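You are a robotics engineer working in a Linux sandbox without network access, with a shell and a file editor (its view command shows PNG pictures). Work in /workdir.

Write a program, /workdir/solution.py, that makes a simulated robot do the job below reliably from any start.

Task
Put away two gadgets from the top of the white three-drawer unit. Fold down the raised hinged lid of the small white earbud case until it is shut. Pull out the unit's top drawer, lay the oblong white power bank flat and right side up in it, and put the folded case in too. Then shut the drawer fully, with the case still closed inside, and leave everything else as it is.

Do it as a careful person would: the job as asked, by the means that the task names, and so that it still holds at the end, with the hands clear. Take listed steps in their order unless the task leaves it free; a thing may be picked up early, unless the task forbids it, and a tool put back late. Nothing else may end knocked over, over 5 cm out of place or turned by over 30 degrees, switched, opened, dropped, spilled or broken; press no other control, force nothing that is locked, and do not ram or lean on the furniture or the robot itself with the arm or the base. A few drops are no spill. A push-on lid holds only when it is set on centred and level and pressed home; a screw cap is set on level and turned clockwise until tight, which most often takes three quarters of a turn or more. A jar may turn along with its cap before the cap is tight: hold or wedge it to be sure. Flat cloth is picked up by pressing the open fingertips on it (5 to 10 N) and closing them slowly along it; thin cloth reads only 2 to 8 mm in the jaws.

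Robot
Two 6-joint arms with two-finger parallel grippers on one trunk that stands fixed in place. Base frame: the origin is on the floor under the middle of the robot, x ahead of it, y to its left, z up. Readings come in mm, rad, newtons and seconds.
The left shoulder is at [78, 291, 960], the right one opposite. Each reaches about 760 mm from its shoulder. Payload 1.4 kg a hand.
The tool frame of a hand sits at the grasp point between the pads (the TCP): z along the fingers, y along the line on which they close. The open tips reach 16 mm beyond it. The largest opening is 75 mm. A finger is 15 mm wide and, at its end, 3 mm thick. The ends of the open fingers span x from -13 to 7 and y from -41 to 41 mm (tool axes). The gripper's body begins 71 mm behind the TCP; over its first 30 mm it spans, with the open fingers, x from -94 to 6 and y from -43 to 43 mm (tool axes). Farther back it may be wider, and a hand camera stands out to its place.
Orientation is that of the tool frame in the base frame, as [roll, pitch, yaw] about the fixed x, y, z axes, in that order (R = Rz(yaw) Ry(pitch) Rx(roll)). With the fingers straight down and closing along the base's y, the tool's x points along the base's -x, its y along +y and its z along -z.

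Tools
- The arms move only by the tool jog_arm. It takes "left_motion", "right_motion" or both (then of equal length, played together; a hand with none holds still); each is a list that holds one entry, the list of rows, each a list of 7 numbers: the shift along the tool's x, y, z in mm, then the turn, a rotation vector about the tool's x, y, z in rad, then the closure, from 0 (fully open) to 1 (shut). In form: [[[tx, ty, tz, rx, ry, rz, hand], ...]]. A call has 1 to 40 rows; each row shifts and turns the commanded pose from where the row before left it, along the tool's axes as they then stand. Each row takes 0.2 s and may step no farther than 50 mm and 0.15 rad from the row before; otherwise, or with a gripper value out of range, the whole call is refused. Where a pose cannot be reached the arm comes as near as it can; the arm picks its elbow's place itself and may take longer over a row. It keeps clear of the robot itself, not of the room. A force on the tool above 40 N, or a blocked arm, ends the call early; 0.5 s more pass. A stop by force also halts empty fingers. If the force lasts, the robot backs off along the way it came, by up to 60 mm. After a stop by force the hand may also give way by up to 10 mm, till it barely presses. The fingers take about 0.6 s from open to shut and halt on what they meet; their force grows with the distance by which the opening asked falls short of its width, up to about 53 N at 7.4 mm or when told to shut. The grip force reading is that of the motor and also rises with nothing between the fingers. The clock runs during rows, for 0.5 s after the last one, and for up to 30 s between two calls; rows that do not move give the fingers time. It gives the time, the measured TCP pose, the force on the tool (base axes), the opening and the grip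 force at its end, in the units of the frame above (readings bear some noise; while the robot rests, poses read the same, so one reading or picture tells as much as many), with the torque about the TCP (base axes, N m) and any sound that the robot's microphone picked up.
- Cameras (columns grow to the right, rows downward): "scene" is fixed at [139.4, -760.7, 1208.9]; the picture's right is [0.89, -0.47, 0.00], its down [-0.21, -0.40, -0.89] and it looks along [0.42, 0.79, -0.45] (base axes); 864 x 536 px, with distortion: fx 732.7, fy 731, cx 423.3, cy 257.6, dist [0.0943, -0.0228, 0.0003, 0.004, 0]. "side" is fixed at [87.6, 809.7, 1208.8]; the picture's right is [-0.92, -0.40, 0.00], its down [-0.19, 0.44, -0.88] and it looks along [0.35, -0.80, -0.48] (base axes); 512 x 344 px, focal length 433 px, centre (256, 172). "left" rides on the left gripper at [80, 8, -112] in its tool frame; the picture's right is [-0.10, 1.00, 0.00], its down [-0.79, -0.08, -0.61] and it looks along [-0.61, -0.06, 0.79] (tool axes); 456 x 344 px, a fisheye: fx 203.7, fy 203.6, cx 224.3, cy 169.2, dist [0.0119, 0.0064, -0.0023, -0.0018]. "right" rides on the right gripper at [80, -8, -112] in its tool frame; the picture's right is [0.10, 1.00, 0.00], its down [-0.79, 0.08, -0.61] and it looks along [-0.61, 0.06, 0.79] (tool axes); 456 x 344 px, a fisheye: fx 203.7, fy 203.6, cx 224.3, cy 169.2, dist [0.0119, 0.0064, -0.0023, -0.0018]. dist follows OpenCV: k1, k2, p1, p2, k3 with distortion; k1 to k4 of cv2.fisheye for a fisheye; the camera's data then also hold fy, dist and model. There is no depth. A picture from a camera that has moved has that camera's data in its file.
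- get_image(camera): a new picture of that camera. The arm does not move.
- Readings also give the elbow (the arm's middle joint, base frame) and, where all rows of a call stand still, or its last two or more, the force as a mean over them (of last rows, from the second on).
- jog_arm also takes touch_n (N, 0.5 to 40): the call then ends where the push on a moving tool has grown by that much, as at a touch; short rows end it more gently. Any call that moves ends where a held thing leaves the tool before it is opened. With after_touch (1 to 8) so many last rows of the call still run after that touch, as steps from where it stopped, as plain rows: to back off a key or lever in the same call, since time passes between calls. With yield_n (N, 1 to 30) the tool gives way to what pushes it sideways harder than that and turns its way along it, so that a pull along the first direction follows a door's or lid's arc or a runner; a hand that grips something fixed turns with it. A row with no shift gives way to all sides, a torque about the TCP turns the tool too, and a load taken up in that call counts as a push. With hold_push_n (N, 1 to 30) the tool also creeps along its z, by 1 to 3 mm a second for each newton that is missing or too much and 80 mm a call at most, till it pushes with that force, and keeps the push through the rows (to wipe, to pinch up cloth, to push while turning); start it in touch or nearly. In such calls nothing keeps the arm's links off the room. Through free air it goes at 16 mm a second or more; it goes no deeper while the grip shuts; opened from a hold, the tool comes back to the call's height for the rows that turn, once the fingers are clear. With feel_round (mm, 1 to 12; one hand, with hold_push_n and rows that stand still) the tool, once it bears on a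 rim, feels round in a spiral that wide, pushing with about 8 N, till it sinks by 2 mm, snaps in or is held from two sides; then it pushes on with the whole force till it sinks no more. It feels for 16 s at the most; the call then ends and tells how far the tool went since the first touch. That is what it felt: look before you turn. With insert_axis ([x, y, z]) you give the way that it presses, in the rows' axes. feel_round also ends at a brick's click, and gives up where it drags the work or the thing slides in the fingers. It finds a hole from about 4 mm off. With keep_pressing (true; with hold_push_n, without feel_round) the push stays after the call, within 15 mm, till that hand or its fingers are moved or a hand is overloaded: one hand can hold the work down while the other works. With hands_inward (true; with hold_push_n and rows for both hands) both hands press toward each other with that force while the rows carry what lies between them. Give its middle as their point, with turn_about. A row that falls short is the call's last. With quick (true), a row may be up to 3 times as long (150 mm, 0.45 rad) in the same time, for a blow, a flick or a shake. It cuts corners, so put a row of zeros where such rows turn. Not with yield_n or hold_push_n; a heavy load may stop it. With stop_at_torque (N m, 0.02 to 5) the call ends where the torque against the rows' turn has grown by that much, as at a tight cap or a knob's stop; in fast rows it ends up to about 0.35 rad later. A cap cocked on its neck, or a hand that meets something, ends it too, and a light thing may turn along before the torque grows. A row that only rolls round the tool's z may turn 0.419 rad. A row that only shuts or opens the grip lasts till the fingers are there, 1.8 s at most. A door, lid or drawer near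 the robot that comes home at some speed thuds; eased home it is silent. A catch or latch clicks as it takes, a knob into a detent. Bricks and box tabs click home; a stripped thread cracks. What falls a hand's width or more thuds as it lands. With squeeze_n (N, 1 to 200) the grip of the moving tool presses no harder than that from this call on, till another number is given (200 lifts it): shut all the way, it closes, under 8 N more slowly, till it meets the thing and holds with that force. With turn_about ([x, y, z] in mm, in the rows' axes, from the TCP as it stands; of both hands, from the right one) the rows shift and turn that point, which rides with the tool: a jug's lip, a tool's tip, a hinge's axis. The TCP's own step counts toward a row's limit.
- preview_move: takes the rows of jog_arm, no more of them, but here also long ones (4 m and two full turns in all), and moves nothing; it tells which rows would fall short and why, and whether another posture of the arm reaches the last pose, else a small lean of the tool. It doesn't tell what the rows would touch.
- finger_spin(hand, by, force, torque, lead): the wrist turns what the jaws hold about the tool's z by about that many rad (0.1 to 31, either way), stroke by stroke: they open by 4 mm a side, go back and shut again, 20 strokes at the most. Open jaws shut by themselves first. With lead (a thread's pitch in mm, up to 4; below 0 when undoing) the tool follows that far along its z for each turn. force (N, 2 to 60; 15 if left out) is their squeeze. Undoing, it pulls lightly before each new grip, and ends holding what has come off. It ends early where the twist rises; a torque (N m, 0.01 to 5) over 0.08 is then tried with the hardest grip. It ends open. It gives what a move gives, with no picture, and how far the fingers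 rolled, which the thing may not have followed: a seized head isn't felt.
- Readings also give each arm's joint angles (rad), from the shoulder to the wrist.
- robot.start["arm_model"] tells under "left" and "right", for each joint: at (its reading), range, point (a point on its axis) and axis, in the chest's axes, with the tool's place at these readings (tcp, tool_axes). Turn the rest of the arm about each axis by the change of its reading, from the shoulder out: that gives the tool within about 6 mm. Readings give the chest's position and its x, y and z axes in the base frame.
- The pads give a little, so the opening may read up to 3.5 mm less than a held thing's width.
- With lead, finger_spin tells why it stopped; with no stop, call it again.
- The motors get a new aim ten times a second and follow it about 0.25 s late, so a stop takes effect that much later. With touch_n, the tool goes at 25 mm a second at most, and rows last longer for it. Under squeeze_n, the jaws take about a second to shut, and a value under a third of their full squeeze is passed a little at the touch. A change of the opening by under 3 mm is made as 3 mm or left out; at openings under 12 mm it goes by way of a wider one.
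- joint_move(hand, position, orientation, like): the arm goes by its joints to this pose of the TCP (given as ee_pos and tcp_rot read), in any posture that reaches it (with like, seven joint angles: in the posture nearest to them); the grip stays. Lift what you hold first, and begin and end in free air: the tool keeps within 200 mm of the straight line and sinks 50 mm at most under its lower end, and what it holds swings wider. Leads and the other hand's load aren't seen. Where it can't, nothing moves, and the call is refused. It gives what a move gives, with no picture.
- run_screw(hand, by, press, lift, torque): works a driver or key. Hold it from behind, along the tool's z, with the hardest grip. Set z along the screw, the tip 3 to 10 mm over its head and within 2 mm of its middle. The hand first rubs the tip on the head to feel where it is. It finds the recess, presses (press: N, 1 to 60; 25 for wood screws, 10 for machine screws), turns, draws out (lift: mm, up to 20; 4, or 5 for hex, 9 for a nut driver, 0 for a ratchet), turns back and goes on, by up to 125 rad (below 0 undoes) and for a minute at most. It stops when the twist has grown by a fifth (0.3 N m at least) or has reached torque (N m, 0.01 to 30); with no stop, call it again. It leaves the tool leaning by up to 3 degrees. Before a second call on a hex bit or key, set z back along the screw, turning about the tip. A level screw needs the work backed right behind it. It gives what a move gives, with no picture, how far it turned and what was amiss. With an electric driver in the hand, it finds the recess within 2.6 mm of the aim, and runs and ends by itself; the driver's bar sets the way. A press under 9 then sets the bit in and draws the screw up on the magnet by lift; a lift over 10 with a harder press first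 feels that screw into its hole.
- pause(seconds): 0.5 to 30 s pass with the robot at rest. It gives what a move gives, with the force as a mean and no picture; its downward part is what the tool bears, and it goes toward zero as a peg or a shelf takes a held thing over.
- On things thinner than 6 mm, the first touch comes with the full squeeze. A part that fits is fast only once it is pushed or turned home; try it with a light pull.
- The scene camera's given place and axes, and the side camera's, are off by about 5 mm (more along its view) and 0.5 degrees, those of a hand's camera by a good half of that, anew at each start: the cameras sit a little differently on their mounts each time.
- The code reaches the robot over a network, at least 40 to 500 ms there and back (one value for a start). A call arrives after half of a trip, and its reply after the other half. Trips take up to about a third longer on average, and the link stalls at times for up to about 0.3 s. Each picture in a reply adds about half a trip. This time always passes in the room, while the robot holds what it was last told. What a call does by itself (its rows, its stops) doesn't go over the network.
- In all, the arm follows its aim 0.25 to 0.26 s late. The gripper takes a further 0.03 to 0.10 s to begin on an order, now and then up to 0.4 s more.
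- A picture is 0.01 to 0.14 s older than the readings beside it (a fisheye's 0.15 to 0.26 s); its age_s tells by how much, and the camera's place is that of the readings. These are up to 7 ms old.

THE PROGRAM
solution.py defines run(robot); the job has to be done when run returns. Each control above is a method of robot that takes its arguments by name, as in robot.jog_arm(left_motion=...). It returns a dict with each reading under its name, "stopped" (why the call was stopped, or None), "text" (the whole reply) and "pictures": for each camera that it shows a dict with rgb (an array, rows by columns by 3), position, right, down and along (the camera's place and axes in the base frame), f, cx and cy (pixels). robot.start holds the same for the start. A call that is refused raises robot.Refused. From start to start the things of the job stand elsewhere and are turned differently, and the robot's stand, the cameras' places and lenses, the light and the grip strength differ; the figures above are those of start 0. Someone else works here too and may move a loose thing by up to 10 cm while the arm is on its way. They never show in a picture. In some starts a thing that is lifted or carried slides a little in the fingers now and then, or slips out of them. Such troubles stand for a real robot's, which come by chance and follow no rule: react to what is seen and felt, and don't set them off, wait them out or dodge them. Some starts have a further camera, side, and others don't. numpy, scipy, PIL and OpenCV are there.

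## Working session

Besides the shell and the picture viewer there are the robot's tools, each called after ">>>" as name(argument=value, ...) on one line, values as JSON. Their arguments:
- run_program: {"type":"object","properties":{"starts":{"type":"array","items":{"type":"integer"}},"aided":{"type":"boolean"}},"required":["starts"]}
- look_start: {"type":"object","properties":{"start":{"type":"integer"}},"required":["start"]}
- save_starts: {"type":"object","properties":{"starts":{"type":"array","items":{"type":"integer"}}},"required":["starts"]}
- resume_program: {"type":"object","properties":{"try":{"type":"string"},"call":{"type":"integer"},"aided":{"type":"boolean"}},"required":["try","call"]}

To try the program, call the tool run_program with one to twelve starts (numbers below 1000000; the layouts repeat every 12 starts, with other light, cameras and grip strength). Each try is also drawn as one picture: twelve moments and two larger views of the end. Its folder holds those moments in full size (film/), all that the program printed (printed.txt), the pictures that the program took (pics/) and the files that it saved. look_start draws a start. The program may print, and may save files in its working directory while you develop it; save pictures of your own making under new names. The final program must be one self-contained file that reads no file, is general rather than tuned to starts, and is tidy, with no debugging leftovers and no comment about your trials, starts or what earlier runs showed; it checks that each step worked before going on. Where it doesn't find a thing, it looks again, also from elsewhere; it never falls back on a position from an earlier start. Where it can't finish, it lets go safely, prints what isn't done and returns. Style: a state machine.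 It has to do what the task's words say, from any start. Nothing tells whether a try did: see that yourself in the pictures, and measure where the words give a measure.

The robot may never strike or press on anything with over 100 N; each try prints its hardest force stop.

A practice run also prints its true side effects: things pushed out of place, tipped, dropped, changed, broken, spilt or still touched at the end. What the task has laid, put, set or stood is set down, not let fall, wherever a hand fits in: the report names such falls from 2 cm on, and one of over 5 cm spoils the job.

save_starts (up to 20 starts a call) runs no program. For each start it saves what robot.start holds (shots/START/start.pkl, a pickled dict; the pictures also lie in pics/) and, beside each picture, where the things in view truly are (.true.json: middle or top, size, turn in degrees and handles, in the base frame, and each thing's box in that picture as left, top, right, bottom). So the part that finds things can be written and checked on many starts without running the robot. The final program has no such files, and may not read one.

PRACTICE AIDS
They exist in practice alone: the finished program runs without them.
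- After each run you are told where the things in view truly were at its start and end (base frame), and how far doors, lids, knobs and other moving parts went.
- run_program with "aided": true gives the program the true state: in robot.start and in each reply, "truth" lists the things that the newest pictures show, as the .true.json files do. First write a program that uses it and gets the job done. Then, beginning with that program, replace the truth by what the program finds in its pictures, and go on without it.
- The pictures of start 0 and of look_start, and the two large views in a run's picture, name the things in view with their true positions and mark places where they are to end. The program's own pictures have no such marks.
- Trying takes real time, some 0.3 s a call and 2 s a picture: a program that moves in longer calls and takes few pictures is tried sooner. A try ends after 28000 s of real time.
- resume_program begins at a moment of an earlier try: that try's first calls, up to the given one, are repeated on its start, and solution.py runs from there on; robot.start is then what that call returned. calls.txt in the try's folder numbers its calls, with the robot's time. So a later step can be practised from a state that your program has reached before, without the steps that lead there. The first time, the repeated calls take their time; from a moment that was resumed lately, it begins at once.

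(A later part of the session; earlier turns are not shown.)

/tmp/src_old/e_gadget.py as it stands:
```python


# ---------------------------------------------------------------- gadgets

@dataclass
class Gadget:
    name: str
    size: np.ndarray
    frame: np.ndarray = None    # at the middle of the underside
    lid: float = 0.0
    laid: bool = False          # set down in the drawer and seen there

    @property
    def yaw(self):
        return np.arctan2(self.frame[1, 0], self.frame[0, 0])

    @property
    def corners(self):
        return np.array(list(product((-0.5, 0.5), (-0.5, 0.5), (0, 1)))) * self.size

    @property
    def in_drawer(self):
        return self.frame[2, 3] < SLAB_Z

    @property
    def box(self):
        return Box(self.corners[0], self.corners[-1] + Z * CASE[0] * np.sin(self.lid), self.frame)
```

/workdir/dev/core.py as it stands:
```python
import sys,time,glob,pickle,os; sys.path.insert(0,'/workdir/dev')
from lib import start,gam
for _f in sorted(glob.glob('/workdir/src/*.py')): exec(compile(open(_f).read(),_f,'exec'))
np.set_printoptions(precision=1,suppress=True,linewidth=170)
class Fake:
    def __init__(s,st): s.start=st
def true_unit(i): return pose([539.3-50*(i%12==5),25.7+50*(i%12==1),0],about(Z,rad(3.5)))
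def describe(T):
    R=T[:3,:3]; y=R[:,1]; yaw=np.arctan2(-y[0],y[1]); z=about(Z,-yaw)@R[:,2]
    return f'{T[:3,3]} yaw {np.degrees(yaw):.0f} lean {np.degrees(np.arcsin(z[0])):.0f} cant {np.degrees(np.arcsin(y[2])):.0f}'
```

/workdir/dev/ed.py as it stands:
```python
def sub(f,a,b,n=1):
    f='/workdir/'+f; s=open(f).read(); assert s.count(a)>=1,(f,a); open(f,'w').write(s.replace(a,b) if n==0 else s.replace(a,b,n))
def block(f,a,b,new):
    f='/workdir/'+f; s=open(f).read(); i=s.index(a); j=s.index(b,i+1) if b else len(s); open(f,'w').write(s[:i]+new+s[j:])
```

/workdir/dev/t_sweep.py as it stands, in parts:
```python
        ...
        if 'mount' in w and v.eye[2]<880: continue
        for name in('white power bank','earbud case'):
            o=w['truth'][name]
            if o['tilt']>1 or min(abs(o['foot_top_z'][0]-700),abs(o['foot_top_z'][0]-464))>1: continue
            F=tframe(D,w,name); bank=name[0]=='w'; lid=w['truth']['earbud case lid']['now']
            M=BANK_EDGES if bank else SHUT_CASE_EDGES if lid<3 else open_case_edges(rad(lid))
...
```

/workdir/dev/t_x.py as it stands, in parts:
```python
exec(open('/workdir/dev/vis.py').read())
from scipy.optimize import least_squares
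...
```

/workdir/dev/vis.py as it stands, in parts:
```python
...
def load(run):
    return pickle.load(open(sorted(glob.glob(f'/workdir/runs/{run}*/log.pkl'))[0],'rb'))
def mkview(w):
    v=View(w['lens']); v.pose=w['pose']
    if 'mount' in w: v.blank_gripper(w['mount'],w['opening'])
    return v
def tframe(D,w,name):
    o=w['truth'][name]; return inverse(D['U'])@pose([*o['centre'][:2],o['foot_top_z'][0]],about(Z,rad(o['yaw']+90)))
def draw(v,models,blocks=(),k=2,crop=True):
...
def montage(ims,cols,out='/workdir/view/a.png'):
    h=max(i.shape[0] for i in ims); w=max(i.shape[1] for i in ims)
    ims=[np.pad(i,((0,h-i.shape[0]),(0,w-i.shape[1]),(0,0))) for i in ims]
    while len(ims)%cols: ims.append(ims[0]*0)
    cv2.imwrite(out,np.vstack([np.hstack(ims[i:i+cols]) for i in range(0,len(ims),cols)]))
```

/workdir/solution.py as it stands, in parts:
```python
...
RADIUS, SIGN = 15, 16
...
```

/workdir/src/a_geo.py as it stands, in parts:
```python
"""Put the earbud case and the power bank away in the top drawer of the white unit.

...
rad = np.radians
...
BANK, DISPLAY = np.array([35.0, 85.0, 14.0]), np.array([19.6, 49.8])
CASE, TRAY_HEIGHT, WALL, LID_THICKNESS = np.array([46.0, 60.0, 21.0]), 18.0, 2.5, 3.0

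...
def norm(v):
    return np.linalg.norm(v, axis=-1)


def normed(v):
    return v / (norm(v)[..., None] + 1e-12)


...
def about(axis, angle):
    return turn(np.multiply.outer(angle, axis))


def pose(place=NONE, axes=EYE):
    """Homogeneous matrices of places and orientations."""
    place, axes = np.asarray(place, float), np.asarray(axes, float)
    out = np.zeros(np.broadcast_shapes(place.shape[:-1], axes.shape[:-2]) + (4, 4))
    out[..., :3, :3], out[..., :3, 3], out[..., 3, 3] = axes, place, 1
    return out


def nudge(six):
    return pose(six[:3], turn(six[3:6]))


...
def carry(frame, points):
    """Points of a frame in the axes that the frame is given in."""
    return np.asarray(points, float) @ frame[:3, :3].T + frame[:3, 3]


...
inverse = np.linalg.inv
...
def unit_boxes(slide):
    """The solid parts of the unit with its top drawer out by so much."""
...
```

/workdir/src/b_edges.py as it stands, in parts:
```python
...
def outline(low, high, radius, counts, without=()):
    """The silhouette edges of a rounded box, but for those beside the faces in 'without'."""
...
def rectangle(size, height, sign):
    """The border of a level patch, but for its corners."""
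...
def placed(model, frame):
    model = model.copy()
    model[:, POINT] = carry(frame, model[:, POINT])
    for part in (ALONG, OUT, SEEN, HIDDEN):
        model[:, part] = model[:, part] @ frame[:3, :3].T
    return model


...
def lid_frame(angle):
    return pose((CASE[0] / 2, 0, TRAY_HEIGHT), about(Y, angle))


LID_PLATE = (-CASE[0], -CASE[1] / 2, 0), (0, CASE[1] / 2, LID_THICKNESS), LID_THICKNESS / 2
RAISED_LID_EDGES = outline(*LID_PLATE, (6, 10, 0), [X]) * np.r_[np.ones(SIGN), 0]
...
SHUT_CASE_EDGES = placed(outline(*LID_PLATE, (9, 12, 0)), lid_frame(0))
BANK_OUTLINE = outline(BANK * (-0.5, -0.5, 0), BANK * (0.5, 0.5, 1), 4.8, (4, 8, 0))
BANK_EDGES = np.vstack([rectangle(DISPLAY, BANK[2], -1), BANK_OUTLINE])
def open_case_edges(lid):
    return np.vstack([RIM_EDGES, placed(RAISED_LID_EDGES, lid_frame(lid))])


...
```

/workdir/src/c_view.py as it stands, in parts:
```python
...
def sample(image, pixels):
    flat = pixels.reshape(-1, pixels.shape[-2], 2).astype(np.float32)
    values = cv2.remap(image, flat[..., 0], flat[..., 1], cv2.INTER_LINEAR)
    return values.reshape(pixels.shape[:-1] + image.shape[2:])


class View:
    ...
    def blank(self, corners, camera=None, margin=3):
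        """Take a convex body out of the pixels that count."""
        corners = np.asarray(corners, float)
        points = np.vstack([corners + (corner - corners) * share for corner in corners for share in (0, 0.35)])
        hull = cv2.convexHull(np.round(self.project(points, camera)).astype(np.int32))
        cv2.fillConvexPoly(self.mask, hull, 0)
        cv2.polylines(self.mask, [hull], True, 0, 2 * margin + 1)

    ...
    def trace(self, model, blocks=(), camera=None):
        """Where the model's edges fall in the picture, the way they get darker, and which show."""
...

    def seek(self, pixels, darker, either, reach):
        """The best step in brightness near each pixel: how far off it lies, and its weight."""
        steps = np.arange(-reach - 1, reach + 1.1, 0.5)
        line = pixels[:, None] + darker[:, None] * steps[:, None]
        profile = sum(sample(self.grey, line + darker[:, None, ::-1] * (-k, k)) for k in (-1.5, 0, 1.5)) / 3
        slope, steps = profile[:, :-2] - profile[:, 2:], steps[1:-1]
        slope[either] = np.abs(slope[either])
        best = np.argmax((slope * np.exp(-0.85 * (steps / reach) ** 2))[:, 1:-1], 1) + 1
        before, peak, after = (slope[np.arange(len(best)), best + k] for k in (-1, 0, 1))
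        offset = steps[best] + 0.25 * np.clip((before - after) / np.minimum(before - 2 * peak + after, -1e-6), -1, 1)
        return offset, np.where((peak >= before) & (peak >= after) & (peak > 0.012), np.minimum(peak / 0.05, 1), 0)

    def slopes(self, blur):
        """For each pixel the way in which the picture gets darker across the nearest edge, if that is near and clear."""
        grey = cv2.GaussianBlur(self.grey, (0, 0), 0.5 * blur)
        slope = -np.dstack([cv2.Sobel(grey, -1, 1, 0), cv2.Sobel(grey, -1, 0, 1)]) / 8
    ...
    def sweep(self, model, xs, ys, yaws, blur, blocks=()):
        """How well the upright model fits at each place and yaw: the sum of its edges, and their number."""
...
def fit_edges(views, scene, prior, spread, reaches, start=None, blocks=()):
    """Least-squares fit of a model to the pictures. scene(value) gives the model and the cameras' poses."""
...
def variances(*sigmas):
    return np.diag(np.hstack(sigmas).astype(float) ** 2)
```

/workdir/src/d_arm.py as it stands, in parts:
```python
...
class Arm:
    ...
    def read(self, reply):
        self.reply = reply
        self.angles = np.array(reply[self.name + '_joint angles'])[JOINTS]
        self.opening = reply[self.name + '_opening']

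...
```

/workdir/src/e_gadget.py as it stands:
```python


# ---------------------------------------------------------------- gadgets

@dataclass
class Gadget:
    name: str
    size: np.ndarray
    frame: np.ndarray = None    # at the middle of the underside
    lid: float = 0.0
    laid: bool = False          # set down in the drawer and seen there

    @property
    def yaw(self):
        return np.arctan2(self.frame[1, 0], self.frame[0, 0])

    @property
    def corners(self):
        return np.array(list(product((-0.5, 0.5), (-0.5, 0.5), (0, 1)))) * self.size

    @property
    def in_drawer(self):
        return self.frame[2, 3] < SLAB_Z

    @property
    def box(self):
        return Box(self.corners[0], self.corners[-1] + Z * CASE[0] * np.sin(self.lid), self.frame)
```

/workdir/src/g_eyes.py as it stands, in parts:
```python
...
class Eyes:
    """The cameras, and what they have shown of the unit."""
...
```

```bash
cd /workdir; python3 - <<'E'
exec(open('/workdir/dev/ed.py').read())
f='src/e_gadget.py'
sub(f,"""    @property
    def yaw(self):""","""    def edges(self, lid):
        return BANK_EDGES if self.size is BANK else open_case_edges(lid) if lid else SHUT_CASE_EDGES

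    @property
    def lids(self):
        \"\"\"The lid angles at which to search for it.\"\"\"
        return [0] if self.size is BANK else [0, rad(60), rad(100)]

    @property
    def yaw(self):""")
f='src/g_eyes.py'
open('/workdir/'+f,'a').write('''
    def fit_gadget(self, gadget, views, doubt, reaches):
        """The gadget as it best fits the pictures near where it is thought to be, and the evidence for it."""
        def scene(value):
            cameras = [view.pose @ pose((*shift, 0)) for view, shift in zip(views, value[7:].reshape(-1, 2))]
            return placed(gadget.edges(gadget.lid and value[6]), gadget.frame @ nudge(value)), cameras

        fit = fit_edges(views, scene, np.r_[np.zeros(6), gadget.lid, np.zeros(2 * len(views))],
                        variances(doubt, rad(12), [1.2] * 2 * len(views)), reaches, blocks=unit_boxes(self.slide))
        evidence = np.maximum(fit.found - 0.45 * fit.counts, 0).sum()
        return evidence, replace(gadget, frame=gadget.frame @ nudge(fit.value), lid=gadget.lid and fit.value[6])

    def search(self, gadget, views, low, high, height):
        """Sightings of the gadget standing at this height within a rectangle, with the evidence for each."""
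        xs, ys = (np.arange(a, b + 3, 3.0) for a, b in zip(low, high))
        middle, sightings = np.array([xs.mean(), ys.mean(), height]), []
        for lid in gadget.lids:
            model, yaws, score = placed(gadget.edges(lid), pose(Z * height)), rad(np.arange(-90, 270 if lid else 90, 6)), 0
            for view in views:
                total, count = view.sweep(model, xs, ys, yaws, 1.5 * view.lens['f'] / norm(view.eye - middle), unit_boxes(self.slide))
                score = score + total / (count + 15)
            for _ in range(4):
                k, i, j = np.unravel_index(score.argmax(), score.shape)
                score[:, max(i - 4, 0):i + 5, max(j - 4, 0):j + 5] = -1
                guess = replace(gadget, frame=pose((xs[i], ys[j], height), about(Z, yaws[k])), lid=lid)
                sightings.append(self.fit_gadget(guess, views, (4, 4, 0.7, 0.005, 0.005, 0.1), (4, 3, 3, 2, 2)))
        return sightings
''')
E
cat > dev/t_find.py <<'E'
exec(open('/workdir/dev/vis.py').read())
mode=sys.argv[1]
for run in sys.argv[2:]:
    D=load(run); W=D['views']; n=0
    while n<len(W):
        grp=[W[n]]; n+=1
        while n<len(W) and 'mount' not in W[n]: grp.append(W[n]); n+=1
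        if (len(grp)>1)!=(mode!='near'): continue
        if mode=='noside': grp=grp[:2]
        w=grp[0]; vs=[mkview(x) for x in grp]; e=Eyes(None,None); e.slide=w['slide']
        for name,size in(('white power bank',BANK),('earbud case',CASE)):
            o=w['truth'][name]
            if o['tilt']>1 or min(abs(o['foot_top_z'][0]-700),abs(o['foot_top_z'][0]-464))>1: continue
            F=tframe(D,w,name); lid=0 if size is BANK else rad(w['truth']['earbud case lid']['now']); g=Gadget(name,size,F,lid); t=time.time()
            if g.in_drawer and e.slide<100: continue
            if mode=='near':
                if norm(F[:3,3]-vs[0].eye)>230 or vs[0].trace(placed(g.edges(lid),F),unit_boxes(e.slide))[2].sum()<20: continue
                S=e.search(g,vs,F[:2,3]-60,F[:2,3]+60,round(F[2,3]))
            else:
                S=e.search(g,vs,(10,-205),(250,205),700)+(e.search(g,vs,(25-e.slide,-175),(20,175),464) if e.slide>80 else [])
            ok=lambda s:norm(s.frame[:3,3]-F[:3,3])<(15 if g.in_drawer else 8) and abs(s.lid-lid)<.3 and abs(np.sin(s.yaw-g.yaw))<.15
            T=max([s for s in S if ok(s[1])],key=lambda s:s[0],default=(-1,g)); Fa=max([s for s in S if not ok(s[1])],key=lambda s:s[0])
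            print(run[-1],w['call'],name[-4:],'D' if g.in_drawer else 'T',round(np.degrees(lid)),f'{T[0]:.0f}/{Fa[0]:.0f}',(T[1].frame[:2,3]-F[:2,3]).round(),*([Fa[1].frame[:3,3].round(),round(np.degrees(Fa[1].lid))] if Fa[0]>.6*T[0] else []),f'{time.time()-t:.0f}s',flush=True)
E
time (python3 dev/t_find.py all 007_start{1,3,6} > /tmp/a.txt & python3 dev/t_find.py near 007_start{1,2,3,4,6} > /tmp/b.txt; wait); cat /tmp/a.txt | paste - - -; echo; cat /tmp/b.txt | paste - - -
```

```text
1 4 bank T 0 22/1 [-0. -0.] 1s	1 4 case T 100 28/9 [ 1. -1.] 6s	1 27 bank T 0 26/3 [-0.  0.] 1s
1 27 case T 0 33/6 [ 1. -1.] 7s	1 53 bank T 0 19/5 [-0. -0.] 2s	1 53 case T 0 19/10 [ 1. -1.] 12s
1 86 bank D 0 39/4 [-1.  0.] 2s	1 86 case T 0 33/6 [ 1. -2.] 12s	1 119 bank D 0 35/3 [-1.  1.] 2s
1 119 case D 0 25/5 [-0.  1.] 12s	3 4 bank T 0 15/4 [ 0. -0.] 1s	3 4 case T 100 18/4 [ 0. -2.] 6s
3 23 bank T 0 12/1 [-0.  0.] 1s	3 23 case T 0 23/7 [ 2. -0.] 6s	3 52 bank T 0 20/3 [-0.  0.] 2s
3 52 case T 0 29/7 [ 2. -2.] 13s	3 85 bank D 0 28/5 [-0. -0.] 2s	3 85 case T 0 23/7 [ 1. -1.] 13s
3 118 bank D 0 33/8 [-0.  1.] 2s	3 118 case D 0 34/6 [0. 1.] 14s	6 4 bank T 0 22/1 [-0. -0.] 1s
6 4 case T 100 20/7 [ 1. -1.] 7s	6 24 bank T 0 27/3 [-0. -0.] 1s	6 24 case T 0 21/1 [1. 1.] 8s
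6 54 bank T 0 33/4 [-0. -0.] 2s	6 54 case T 0 20/7 [ 1. -1.] 14s	6 71 bank T 0 27/4 [0. 0.] 2s
6 71 case T 0 28/7 [ 1. -2.] 13s	6 104 bank D 0 36/4 [ 0. -0.] 2s	6 104 case T 0 22/6 [ 1. -2.] 13s
6 138 bank D 0 42/0 [-0.  0.] 2s	6 138 case D 0 47/8 [-0.  0.] 13s	

1 13 bank T 0 17/0 [-1. -0.] 0s	1 13 case T 100 0/8 [-5. -0.] [ 44. -69. 700.] 0 1s	1 17 bank T 0 9/0 [-1. -0.] 0s
1 17 case T 100 5/5 [ 5. -0.] [ 44. -68. 700.] 0 1s	1 23 bank T 0 1/0 [-0.  0.] 0s	1 23 case T 0 6/0 [ 3. -0.] 1s
1 33 bank T 0 4/0 [-1. -0.] 0s	1 33 case T 0 3/2 [ 6. -5.] [  58. -124.  700.] 0 1s	1 37 case T 0 -1/6 [0. 0.] [  86. -103.  700.] 0 1s
1 58 bank T 0 13/0 [-1. -1.] 0s	1 62 bank T 0 10/0 [-2. -3.] 0s	1 82 bank D 0 16/1 [-1. -2.] 0s
1 91 case T 0 14/0 [ 2. -1.] 1s	1 95 case T 0 4/0 [ 0. -2.] 1s	1 115 case D 0 1/0 [0. 9.] 1s
2 9 bank T 0 20/2 [3. 0.] 0s	2 9 case T 100 0/1 [-3.  0.] [ 46. -69. 700.] 0 1s	2 13 bank T 0 16/4 [ 2. -1.] 0s
2 13 case T 100 4/1 [-1. -1.] 1s	2 21 bank T 0 0/0 [1. 1.] 0s	2 21 case T 0 -1/0 [0. 0.] [ 53. -69. 700.] 0 1s
2 35 bank T 0 2/0 [ 2. -1.] 0s	2 39 case T 0 -1/3 [0. 0.] [ 66. -83. 700.] 58 1s	2 60 bank T 0 16/0 [-0. -2.] 0s
2 64 bank T 0 7/0 [-1. -2.] 0s	2 84 bank D 0 23/3 [-1. -5.] 0s	2 94 case T 0 10/0 [2. 1.] 1s
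2 98 case T 0 -1/1 [0. 0.] [  63. -153.  700.] 0 1s	2 102 case T 0 0/1 [ 6. -4.] [ 112. -144.  700.] 92 1s	2 111 case T 0 15/2 [ 2. -0.] 1s
2 115 case T 0 6/0 [ 2. -1.] 1s	2 126 bank D 0 13/0 [-7.  1.] 0s	2 135 bank D 0 10/1 [-6.  2.] 0s
2 135 case D 0 0/0 [-3.  9.] 1s	3 9 case T 100 0/3 [-1. -0.] [ 45. -69. 700.] 0 1s	3 13 bank T 0 14/2 [ 2. -1.] 0s
3 13 case T 100 0/3 [-4. -1.] [ 36. -76. 700.] 0 1s	3 19 bank T 0 0/0 [-0.  0.] 0s	3 19 case T 0 3/0 [ 3. -0.] 1s
3 33 bank T 0 0/0 [ 5. -2.] 0s	3 33 case T 0 -1/8 [0. 0.] [ 58. -80. 700.] 0 1s	3 37 case T 0 -1/2 [0. 0.] [ 84. -85. 700.] 60 1s
3 57 bank T 0 15/0 [-0.  0.] 0s	3 61 bank T 0 3/0 [-1. -2.] 0s	3 81 bank D 0 14/0 [-3. -4.] 0s
3 91 case T 0 9/0 [ 2. -0.] 1s	3 95 case T 0 7/0 [ 1. -2.] 1s	3 106 bank D 0 0/0 [-0.  6.] 0s
3 114 case D 0 6/0 [-0. 15.] 1s	4 9 case T 100 9/0 [-1. -1.] 1s	4 13 bank T 0 15/5 [ 1. -1.] 0s
4 13 case T 100 0/1 [-1. -1.] [ 44. -69. 700.] 0 1s	4 19 bank T 0 5/0 [-0.  0.] 0s	4 19 case T 0 0/0 [ 4. -1.] 1s
4 33 bank T 0 0/0 [ 2. -1.] 0s	4 33 case T 0 -1/8 [0. 0.] [ 55. -79. 700.] 0 1s	4 37 case T 0 -1/2 [0. 0.] [ 82. -98. 700.] 96 1s
4 57 bank T 0 17/0 [-0. -2.] 0s	4 61 bank T 0 12/0 [-1. -5.] 0s	4 81 bank D 0 15/4 [-1. -6.] 0s
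4 91 case T 0 14/2 [1. 0.] 1s	4 95 case T 0 13/0 [-0. -2.] 1s	4 107 bank D 0 4/0 [-3.  6.] 0s
4 117 case D 0 3/0 [-0. 13.] 1s	6 9 bank T 0 19/4 [3. 0.] 0s	6 9 case T 100 4/5 [0. 0.] [ 46. -69. 700.] 0 1s
6 14 bank T 0 13/2 [2. 0.] 0s	6 14 case T 100 3/3 [ 1. -0.] [ 46. -69. 700.] 0 1s	6 20 bank T 0 4/0 [-1.  1.] 0s
6 20 case T 0 4/0 [ 5. -1.] 1s	6 34 bank T 0 0/0 [ 2. -2.] 0s	6 34 case T 0 -1/8 [0. 0.] [ 54. -79. 700.] 0 1s
6 38 case T 0 -1/4 [0. 0.] [ 21. -44. 700.] 100 1s	6 59 bank T 0 12/1 [-1. -1.] 0s	6 63 bank T 0 10/0 [-1. -2.] 0s
6 67 bank T 0 5/3 [-1. -2.] 0s	6 76 bank T 0 4/2 [-1. -0.] 0s	6 80 bank T 0 9/0 [-1. -1.] 0s
6 100 bank D 0 21/5 [ 1. -2.] 0s	6 110 case T 0 11/0 [ 1. -0.] 1s	6 114 case T 0 8/0 [-0. -1.] 1s
6 125 bank D 0 3/0 [-3.  4.] 0s	6 134 case D 0 7/0 [-0. 14.] 1s	
real	3m13.017s
user	4m1.206s
sys	0m1.644s
```

```bash
cd /workdir; cat > dev/t_x.py <<'E'
exec(open('/workdir/dev/vis.py').read())
ims=[]
for run,call in eval(sys.argv[1]):
    D=load(f'007_start{run}'); w=[w for w in D['views'] if w['call']==call][0]; v=mkview(w); e=Eyes(None,None); e.slide=w['slide']
    g=Gadget('',CASE,tframe(D,w,'earbud case'),rad(w['truth']['earbud case lid']['now']))
    ev,s=e.fit_gadget(g,[v],(1.5,1.5,.7,.005,.005,.03),(4,3,2,2)); print(run,call,round(ev,1),(inverse(g.frame)@s.frame)[:3,3],round(np.degrees(s.lid)))
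    M=placed(g.edges(s.lid),s.frame); k=4
    im=cv2.resize(gam(np.ascontiguousarray(v.lens['rgb'][...,::-1])),None,fx=k,fy=k,interpolation=cv2.INTER_CUBIC)
    px,dk,sh=v.trace(M); px,dk=px[sh],dk[sh]; off,ww=v.seek(px,dk,M[sh,SIGN]==0,4)
    for p,d,o,q in zip(px,dk,off,ww):
        cv2.circle(im,tuple(np.round((p+.5)*k-.5).astype(int)),1,(0,255,0) if q>.6 else (0,200,255) if q>0 else (0,0,255),-1)
        if q>0: cv2.line(im,tuple(np.round((p+.5)*k-.5).astype(int)),tuple(np.round((p+d*o+.5)*k-.5).astype(int)),(255,255,0),1)
    ims.append(cv2.getRectSubPix(im,(480,480),tuple(map(float,px.mean(0)*k)))[::-1,::-1])
montage(ims,3)
E
python3 dev/t_x.py "[(1,13),(2,13),(5,9),(4,13),(2,21),(2,135)]"
```

```text
1 13 7.1 [-0.4  0.  -0. ] 105
2 13 3.2 [-0.9 -0.5 -0.1] 105
5 9 5.8 [ 1.5 -0.3 -0.4] 104
4 13 2.9 [-0.9 -0.5 -0. ] 107
2 21 10.2 [0.  0.4 0.5] 0
2 135 0.0 [ 0.5 -0.3  0.2] 0
```

View /workdir/view/a.png

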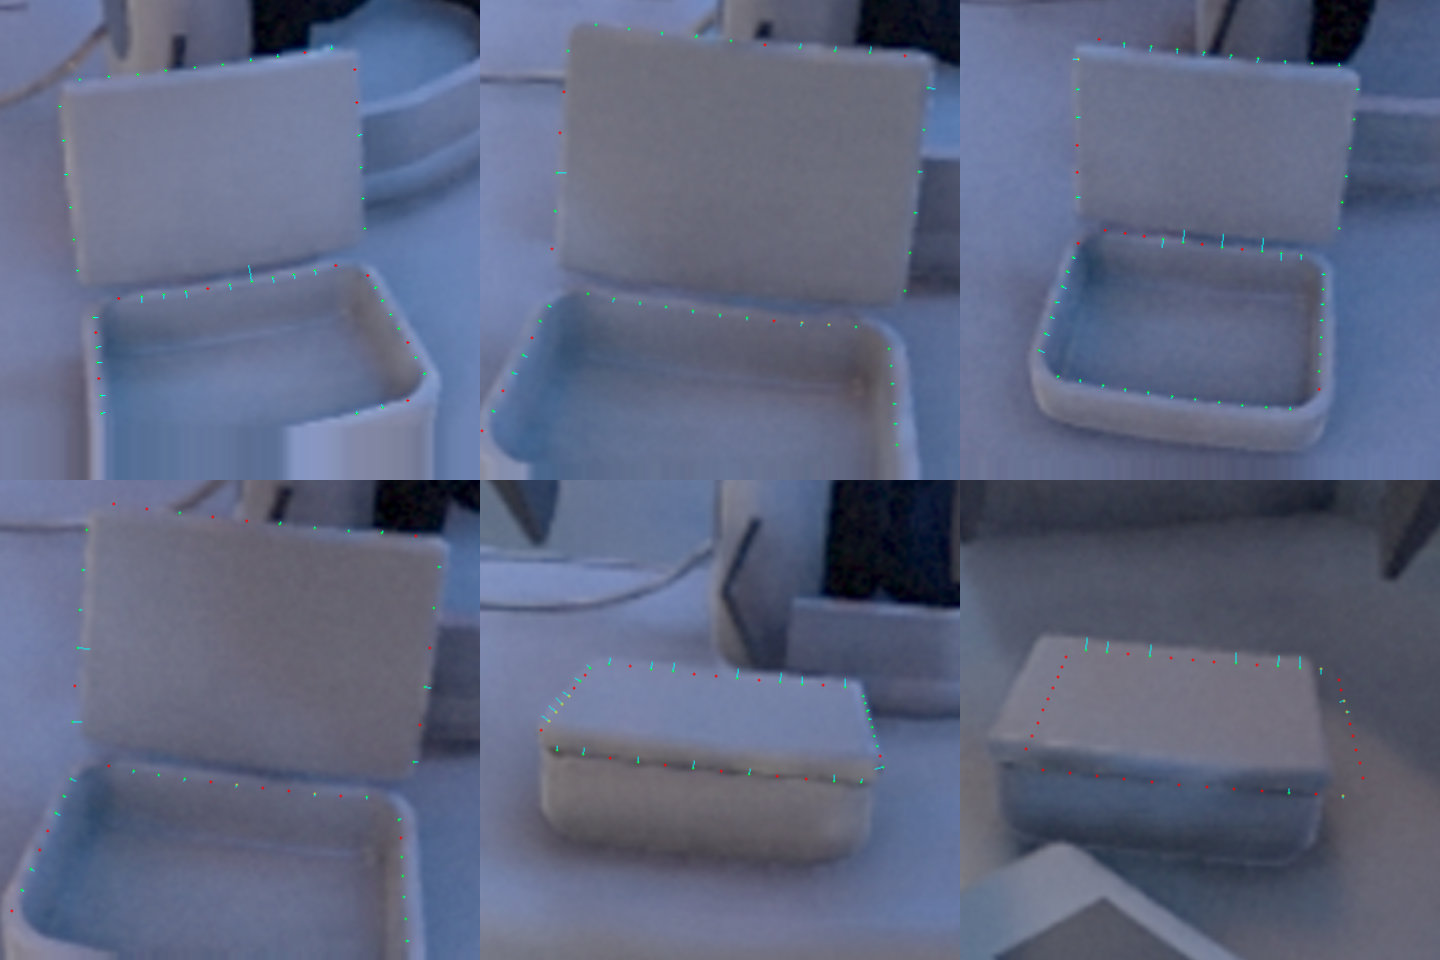

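```bash
cd /workdir; python3 - <<'E'
exec(open('/workdir/dev/ed.py').read())
block('src/c_view.py',"        best = np.argmax((slope","    def slopes(",'''        before, peak, after, steps = slope[:, :-2], slope[:, 1:-1], slope[:, 2:], steps[1:-1]
        offset = steps + 0.25 * np.clip((before - after) / np.minimum(before - 2 * peak + after, -1e-6), -1, 1)
        peak = np.where(peak >= np.maximum(np.maximum(before, after), 0.012), peak, 0)
        best = np.arange(len(peak)), np.argmax(peak * np.exp(-0.85 * (steps / reach) ** 2), 1)
        return offset[best], np.minimum(peak[best] / 0.05, 1)

''')
E
cat > dev/t_shape.py <<'E'
exec(open('/workdir/dev/vis.py').read())
from collections import defaultdict
R=defaultdict(list)
for run in ['005','006']+[f'007_start{i}' for i in range(1,7)]:
    D=load(run)
    for w in D['views']:
        v=mkview(w); B=unit_boxes(w['slide'])
        for name in('white power bank','earbud case'):
            o=w['truth'][name]
            if o['tilt']>1 or abs(o['foot_top_z'][0]-700)>1: continue
            F=tframe(D,w,name); lid=rad(w['truth']['earbud case lid']['now']); kind='bank' if name[0]=='w' else 'open' if lid>.1 else 'shut'
            res=norm(F[:3,3]-v.eye)/v.lens['f']; el=np.degrees(np.arcsin(normed(v.eye-F[:3,3])[2]))
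            if el<25: continue
            def model(s):
                if kind=='bank':
                    d=rectangle(DISPLAY,14,-1); d[:,:2]*=1+s[:2]/DISPLAY; d[:,:3]+=s[2:5]; o=BANK_OUTLINE.copy(); o[:,RADIUS]+=s[5]; return np.vstack([d,o])
                P=outline(*LID_PLATE,(9,12,0),[X] if kind=='open' else []); P[:,0]=P[:,0]*(1+s[0]/46)+s[5]; P[:,1]*=1+s[1]/60; P[:,2]+=s[2]; P[:,RADIUS]+=s[3]
                if kind=='shut': return placed(P,lid_frame(0))
                P[:,SIGN]=0; r=RIM_EDGES.copy(); r[:,:2]*=1-2*s[4]/np.array([41,55]); return np.vstack([r,placed(P,lid_frame(lid))])
            f=fit_edges([v],lambda x:(placed(model(x[6:]),F@nudge(x)),[v.pose]),np.zeros(12),variances(1,1,.7,.005,.005,.02,[1.5]*6),(4,3,3,2,2),blocks=B)
            if f.counts.sum()>30 and f.share>.6: R[kind,res<1.15].append([f.share*10,*f.value[:3],*f.value[6:]])
for k,r in sorted(R.items()): r=np.array(r); print(k,len(r),'mean',r.mean(0),'sd',r.std(0))
E
python3 dev/t_shape.py
```

```text
('bank', np.False_) 69 mean [ 7.7  0.3  0.1  0.2 -0.4 -0.1 -0.5 -0.1 -0.5 -0.9] sd [1.2 0.4 0.3 0.2 0.4 0.2 0.2 0.3 0.3 0.8]
('bank', np.True_) 32 mean [ 8.9  0.  -0.5  0.3  0.1  0.  -0.  -0.1 -0.  -0.4] sd [0.7 1.  0.5 0.3 0.2 0.2 0.3 0.3 0.3 0.2]
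('open', np.False_) 17 mean [ 8.9 -0.1 -0.2 -0.2 -0.3  0.   0.3 -0.3  0.8  0.3] sd [0.8 0.6 0.4 0.2 0.7 0.3 0.4 0.5 0.6 0.7]
('open', np.True_) 16 mean [ 8.3 -0.4 -0.1 -0.1  0.6 -0.4  0.7 -0.2  0.5 -0.6] sd [0.7 0.4 0.8 0.2 0.1 0.1 0.2 0.2 0.2 0.1]
('shut', np.False_) 67 mean [ 9.6  0.1 -0.2  0.3 -0.1 -0.2  1.3 -0.5  0.   0.3] sd [0.8 0.1 0.5 0.1 0.5 0.3 0.5 0.3 0.  0.3]
('shut', np.True_) 24 mean [ 9.3  0.2 -0.   0.2 -0.2  0.   0.9  0.2  0.   0.4] sd [0.8 0.1 1.1 0.1 0.2 0.4 0.3 0.2 0.  0.2]
```

```bash
cd /workdir; python3 - <<'E'
exec(open('/workdir/dev/ed.py').read())
sub('src/a_geo.py',"np.array([46.0, 60.0, 21.0]), 18.0, 2.5, 3.0","np.array([46.0, 60.0, 22.0]), 18.0, 3.0, 4.0")
sub('src/b_edges.py',"LID_PLATE = (-CASE[0], -CASE[1] / 2, 0), (0, CASE[1] / 2, LID_THICKNESS), LID_THICKNESS / 2","LID_PLATE = (-CASE[0], -CASE[1] / 2, 1), (0, CASE[1] / 2, LID_THICKNESS), 1.4")
sub('src/b_edges.py',"4.8, (4, 8, 0)","4.3, (4, 8, 0)")
sub('dev/t_find.py',"if norm(F[:3,3]-vs[0].eye)>230 or","if norm(F[:3,3]-vs[0].eye)>230 or normed(vs[0].eye-F[:3,3])[2]<.35 or")
E
time (python3 dev/t_find.py noside 007_start{2,4,5} > /tmp/a.txt & python3 dev/t_find.py near 007_start{1,2,3,4,5,6} > /tmp/b.txt; wait); cat /tmp/a.txt | head -40| paste - - - -; echo; cat /tmp/b.txt | sed 's/ [01]s$//' | paste - - - -
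```

```text
2 4 bank T 0 17/3 [ 0. -0.] 1s	2 4 case T 100 18/13 [ 0. -1.] [ 118. -136.  700.] 0 4s	2 25 bank T 0 20/3 [ 0. -0.] 1s	2 25 case T 0 -1/19 [0. 0.] [100. -64. 700.] 109 4s
2 55 bank T 0 21/5 [-0.  1.] 1s	2 55 case T 0 42/28 [ 2. -1.] [ 48.  53. 700.] 104 7s	2 88 bank D 0 49/9 [-1. -1.] 1s	2 88 case T 0 42/23 [ 2. -1.] 8s
2 106 bank D 0 47/3 [-1.  1.] 1s	2 106 case T 0 10/20 [0. 1.] [-111.  -34.  464.] 95 8s	2 139 bank D 0 41/13 [-1.  0.] 1s	2 139 case D 0 46/19 [-0.  1.] 7s
4 4 bank T 0 31/16 [-0. -0.] 0s	4 4 case T 100 44/17 [ 1. -1.] 4s	4 23 bank T 0 33/14 [-0. -0.] 0s	4 23 case T 0 35/11 [-0. -1.] 4s
4 52 bank T 0 35/11 [-1. -0.] 1s	4 52 case T 0 41/15 [-0. -1.] 7s	4 85 bank D 0 37/10 [-1. -0.] 1s	4 85 case T 0 41/23 [-0. -2.] 7s
4 121 bank D 0 38/8 [-0.  0.] 1s	4 121 case D 0 44/13 [-1.  0.] 8s	5 4 bank T 0 22/8 [-0. -0.] 1s	5 4 case T 100 31/11 [-0. -1.] 4s
5 23 bank T 0 22/9 [-0.  0.] 1s	5 23 case T 0 34/13 [ 0. -0.] 4s	5 53 bank T 0 23/3 [-0.  0.] 1s	5 53 case T 0 40/14 [ 0. -1.] 8s
5 88 bank D 0 35/7 [-0.  0.] 1s	5 88 case T 0 39/17 [ 1. -0.] 7s	5 96 bank D 0 37/5 [-1.  0.] 1s	5 96 case T 0 39/14 [1. 0.] 8s
5 104 bank D 0 35/7 [-1.  0.] 1s	5 104 case T 0 40/14 [ 0. -0.] 8s	5 112 bank D 0 34/10 [-1. -0.] 1s	5 112 case T 0 40/14 [ 1. -0.] 8s
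5 120 bank D 0 34/7 [-1. -0.] 1s	5 120 case T 0 39/15 [ 0. -1.] 8s		

1 13 bank T 0 20/2 [-0. -0.]	1 13 case T 100 15/10 [-5. -0.] [ 46. -69. 700.] 71	1 17 bank T 0 11/4 [-1. -0.]	1 17 case T 100 14/6 [ 5. -0.]
1 23 bank T 0 5/0 [0. 1.]	1 23 case T 0 21/4 [ 2. -0.]	1 33 bank T 0 7/0 [-1.  0.]	1 33 case T 0 14/8 [ 3. -3.]
1 58 bank T 0 23/2 [-1. -1.]	1 62 bank T 0 21/10 [-1. -3.]	1 82 bank D 0 26/6 [-1. -3.]	1 91 case T 0 23/12 [ 2. -1.]
1 95 case T 0 18/5 [-0. -1.]	1 115 case D 0 23/0 [-0.  7.]	2 9 bank T 0 21/10 [4. 0.]	2 9 case T 100 8/9 [-3.  1.] [ 46. -68. 699.] 0
2 13 bank T 0 18/8 [ 2. -0.]	2 13 case T 100 20/4 [-2. -1.]	2 21 case T 0 12/6 [3. 0.]	2 35 bank T 0 4/0 [ 2. -1.]
2 60 bank T 0 22/3 [ 0. -3.]	2 64 bank T 0 19/4 [-1. -3.]	2 84 bank D 0 26/5 [-1. -6.]	2 94 case T 0 23/6 [2. 0.]
2 98 case T 0 10/8 [ 4. -4.] [ 108. -102.  700.] 99	2 102 case T 0 12/7 [ 5. -3.]	2 111 case T 0 23/5 [ 2. -1.]	2 115 case T 0 21/8 [ 1. -1.]
2 126 bank D 0 25/5 [-7.  1.]	2 135 bank D 0 17/5 [-6.  2.]	2 135 case D 0 20/0 [-4.  6.]	3 9 case T 100 9/6 [-1. -1.] [ 100. -130.  700.] 59
3 13 bank T 0 19/11 [ 2. -1.] [ 67.  59. 700.] 0	3 13 case T 100 11/7 [ 6. -2.] [ 34. -75. 700.] 0	3 19 bank T 0 6/0 [1. 1.]	3 19 case T 0 21/8 [-0.  0.]
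3 57 bank T 0 25/5 [-0. -0.]	3 61 bank T 0 19/3 [-1. -3.]	3 81 bank D 0 25/5 [-3. -4.]	3 91 case T 0 23/10 [ 2. -0.]
3 95 case T 0 20/9 [ 0. -1.]	3 106 bank D 0 10/3 [-2.  4.]	3 114 case D 0 13/2 [-0. 14.]	4 9 case T 100 16/10 [-2. -1.] [ 44. -69. 700.] 0
4 13 bank T 0 20/10 [ 2. -1.]	4 13 case T 100 13/7 [-2. -1.]	4 19 bank T 0 7/0 [1. 1.]	4 19 case T 0 20/10 [-1. -0.]
4 33 bank T 0 6/0 [ 2. -1.]	4 57 bank T 0 21/6 [-0. -2.]	4 61 bank T 0 16/7 [-1. -6.]	4 81 bank D 0 25/5 [-1. -7.]
4 91 case T 0 23/8 [0. 0.]	4 95 case T 0 22/5 [-1. -2.]	4 107 bank D 0 16/5 [-2.  5.]	4 117 case D 0 18/0 [-1.  6.]
5 9 case T 100 29/14 [ 1. -0.]	5 13 bank T 0 23/5 [ 1. -1.]	5 13 case T 100 25/11 [ 1. -0.]	5 19 case T 0 23/10 [ 0. -1.]
5 33 bank T 0 8/1 [ 3. -2.]	5 58 bank T 0 26/9 [-1. -2.]	5 62 bank T 0 26/9 [-2. -4.]	5 70 case T 0 -1/16 [0. 0.] [ 48. -87. 700.] 0
5 84 bank D 0 23/8 [-2. -4.]	6 9 bank T 0 22/7 [4. 1.]	6 9 case T 100 14/10 [-4.  1.] [ 46. -69. 699.] 0	6 14 bank T 0 19/11 [2. 0.]
6 14 case T 100 8/7 [-3.  0.] [ 35. -75. 700.] 0	6 20 bank T 0 6/0 [0. 1.]	6 20 case T 0 21/9 [-1.  0.]	6 34 bank T 0 5/0 [ 2. -2.]
6 59 bank T 0 24/7 [-1. -2.]	6 63 bank T 0 13/4 [-1. -2.]	6 67 bank T 0 14/5 [-1. -2.]	6 76 bank T 0 23/4 [-1. -1.]
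6 80 bank T 0 21/10 [-1. -2.]	6 100 bank D 0 26/9 [ 1. -3.]	6 110 case T 0 23/7 [ 1. -0.]	6 114 case T 0 17/8 [-0. -2.]
6 125 bank D 0 11/1 [-3.  4.]	6 134 case D 0 16/6 [-3. 10.]		
real	2m19.912s
user	3m2.943s
sys	0m1.262s
```

```bash
cd /workdir; python3 - <<'E'
exec(open('/workdir/dev/ed.py').read())
block('src/c_view.py',"    def seek(self","    def slopes(",'''    def seek(self, pixels, darker, either, reach):
        """The best step in brightness near each pixel: how far off it lies, and its weight."""
        steps = np.arange(-reach - 1, reach + 1.1, 0.5)
        line = pixels[:, None] + darker[:, None] * steps[:, None]
        left, middle, right = (sample(self.grey, line + darker[:, None, ::-1] * (-k, k)) for k in (-1.5, 0, 1.5))
        profile, askew, steps = (left + middle + right) / 3, np.abs(left - right)[:, 2:-2] / 3, steps[2:-2]
        slope = profile[:, :-2] - profile[:, 2:]
        slope[either] = np.abs(slope[either])
        before, peak, after = slope[:, :-2], slope[:, 1:-1], slope[:, 2:]
        offset = steps + 0.25 * np.clip((before - after) / np.minimum(before - 2 * peak + after, -1e-6), -1, 1)
        peak = np.where(peak >= np.maximum(np.maximum(before, after), np.maximum(3 * askew, 0.012)), peak, 0)
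        best = np.arange(len(peak)), np.argmax(peak * np.exp(-0.85 * (steps / reach) ** 2), 1)
        return offset[best], np.minimum(peak[best] / 0.035, 1)

''')
sub('src/g_eyes.py',"(4, 4, 0.7, 0.005","(4, 4, 1.5, 0.005")
sub('dev/t_find.py',"            if mode=='near':","            if size is CASE:\n                for v in vs: v.blank(carry(tframe(D,w,'white power bank'),Gadget('',BANK).corners*(.9,.9,0)+Z*14),margin=0)\n            if mode=='near':")
sub('dev/t_find.py',"(T[1].frame[:2,3]-F[:2,3]).round()","(T[1].frame[:3,3]-F[:3,3]).round().astype(int)")
sub('dev/t_find.py',",f'{time.time()-t:.0f}s'","")
E
time (python3 dev/t_find.py noside 007_start{2,4} > /tmp/a.txt & python3 dev/t_find.py near 007_start{1,2,3,4,5,6} > /tmp/b.txt; wait); cat /tmp/a.txt | head -40| paste - - - -; echo; cat /tmp/b.txt | grep case | paste - - - -;  cat /tmp/b.txt | grep bank | awk '{print $6}' | paste -sd' '
```

```text
2 4 bank T 0 13/0 [0 0 0]	2 4 case T 100 10/5 [ 0 -1  0]	2 25 bank T 0 17/4 [0 0 0]	2 25 case T 0 -1/7 [0 0 0] [ 11.  46. 700.] 90
2 55 bank T 0 16/4 [0 1 0]	2 55 case T 0 35/10 [ 2 -1  0]	2 88 bank D 0 48/2 [-1 -1 -1]	2 88 case T 0 38/6 [ 2 -1  0]
2 106 bank D 0 44/3 [-1  1  0]	2 106 case T 0 8/7 [0 1 0] [ 12. 100. 464.] 0	2 139 bank D 0 39/3 [0 0 0]	2 139 case D 0 36/8 [0 1 0]
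4 4 bank T 0 31/11 [0 0 0]	4 4 case T 100 30/11 [ 1 -1 -1]	4 23 bank T 0 31/11 [0 0 0]	4 23 case T 0 34/6 [ 0 -1  0]
4 52 bank T 0 34/11 [-1  0  0]	4 52 case T 0 39/8 [ 0 -1  0]	4 85 bank D 0 37/3 [-1 -1 -1]	4 85 case T 0 39/9 [ 0 -2  0]
4 121 bank D 0 38/0 [0 0 0]	4 121 case D 0 35/6 [-1  0  0]		

1 13 case T 100 17/7 [-6  0  0]	1 17 case T 100 13/6 [6 0 0]	1 23 case T 0 18/0 [2 0 0]	1 33 case T 0 14/5 [ 3 -3  0]
1 91 case T 0 21/5 [ 2 -1  0]	1 95 case T 0 17/0 [ 0 -1  0]	1 115 case D 0 23/0 [0 7 1]	2 9 case T 100 7/4 [-1  1 -1]
2 13 case T 100 19/3 [-2 -1  0]	2 21 case T 0 12/0 [3 1 0]	2 94 case T 0 20/3 [2 1 0]	2 98 case T 0 9/4 [ 4 -5 -1]
2 102 case T 0 10/6 [ 5 -3 -1]	2 111 case T 0 22/4 [ 2 -1  0]	2 115 case T 0 19/5 [ 2 -1  0]	2 135 case D 0 19/6 [-4  6  1]
3 9 case T 100 16/5 [ 0 -1 -1]	3 13 case T 100 10/4 [ 6 -2  0]	3 19 case T 0 19/4 [0 0 0]	3 91 case T 0 19/2 [2 0 0]
3 95 case T 0 19/3 [ 0 -1  0]	3 114 case D 0 14/0 [ 0 14  0]	4 9 case T 100 13/9 [-2 -1  0] [ 45. -70. 699.] 0	4 13 case T 100 10/4 [-2 -1  0]
4 19 case T 0 17/1 [-1  0  1]	4 91 case T 0 21/4 [1 0 0]	4 95 case T 0 22/2 [-1 -2  0]	4 117 case D 0 18/0 [-1  6  1]
5 9 case T 100 25/13 [ 1 -1 -1]	5 13 case T 100 18/10 [ 1  0 -1]	5 19 case T 0 21/4 [ 0 -1  0]	5 70 case T 0 5/15 [-1  2  1] [ 48. -87. 700.] 0
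6 9 case T 100 14/9 [-4  1  0] [ 47. -69. 698.] 0	6 14 case T 100 5/5 [-5  0  0] [ 35. -75. 701.] 0	6 20 case T 0 20/2 [-1  0  1]	6 110 case T 0 21/4 [1 0 0]
6 114 case T 0 14/1 [ 0 -2  0]	6 134 case D 0 15/0 [-3  9  1]		
20/1 12/3 6/0 6/0 23/0 20/7 26/3 22/4 20/8 4/0 22/0 20/0 26/2 25/4 15/0 20/7 7/0 24/2 18/0 25/2 11/0 20/9 7/0 5/0 21/1 16/3 25/2 15/0 23/4 7/0 26/4 26/6 22/5 23/5 20/7 7/0 5/0 24/4 15/4 14/5 22/3 21/5 26/7 10/0
real	1m19.757s
user	2m5.140s
sys	0m0.925s
```

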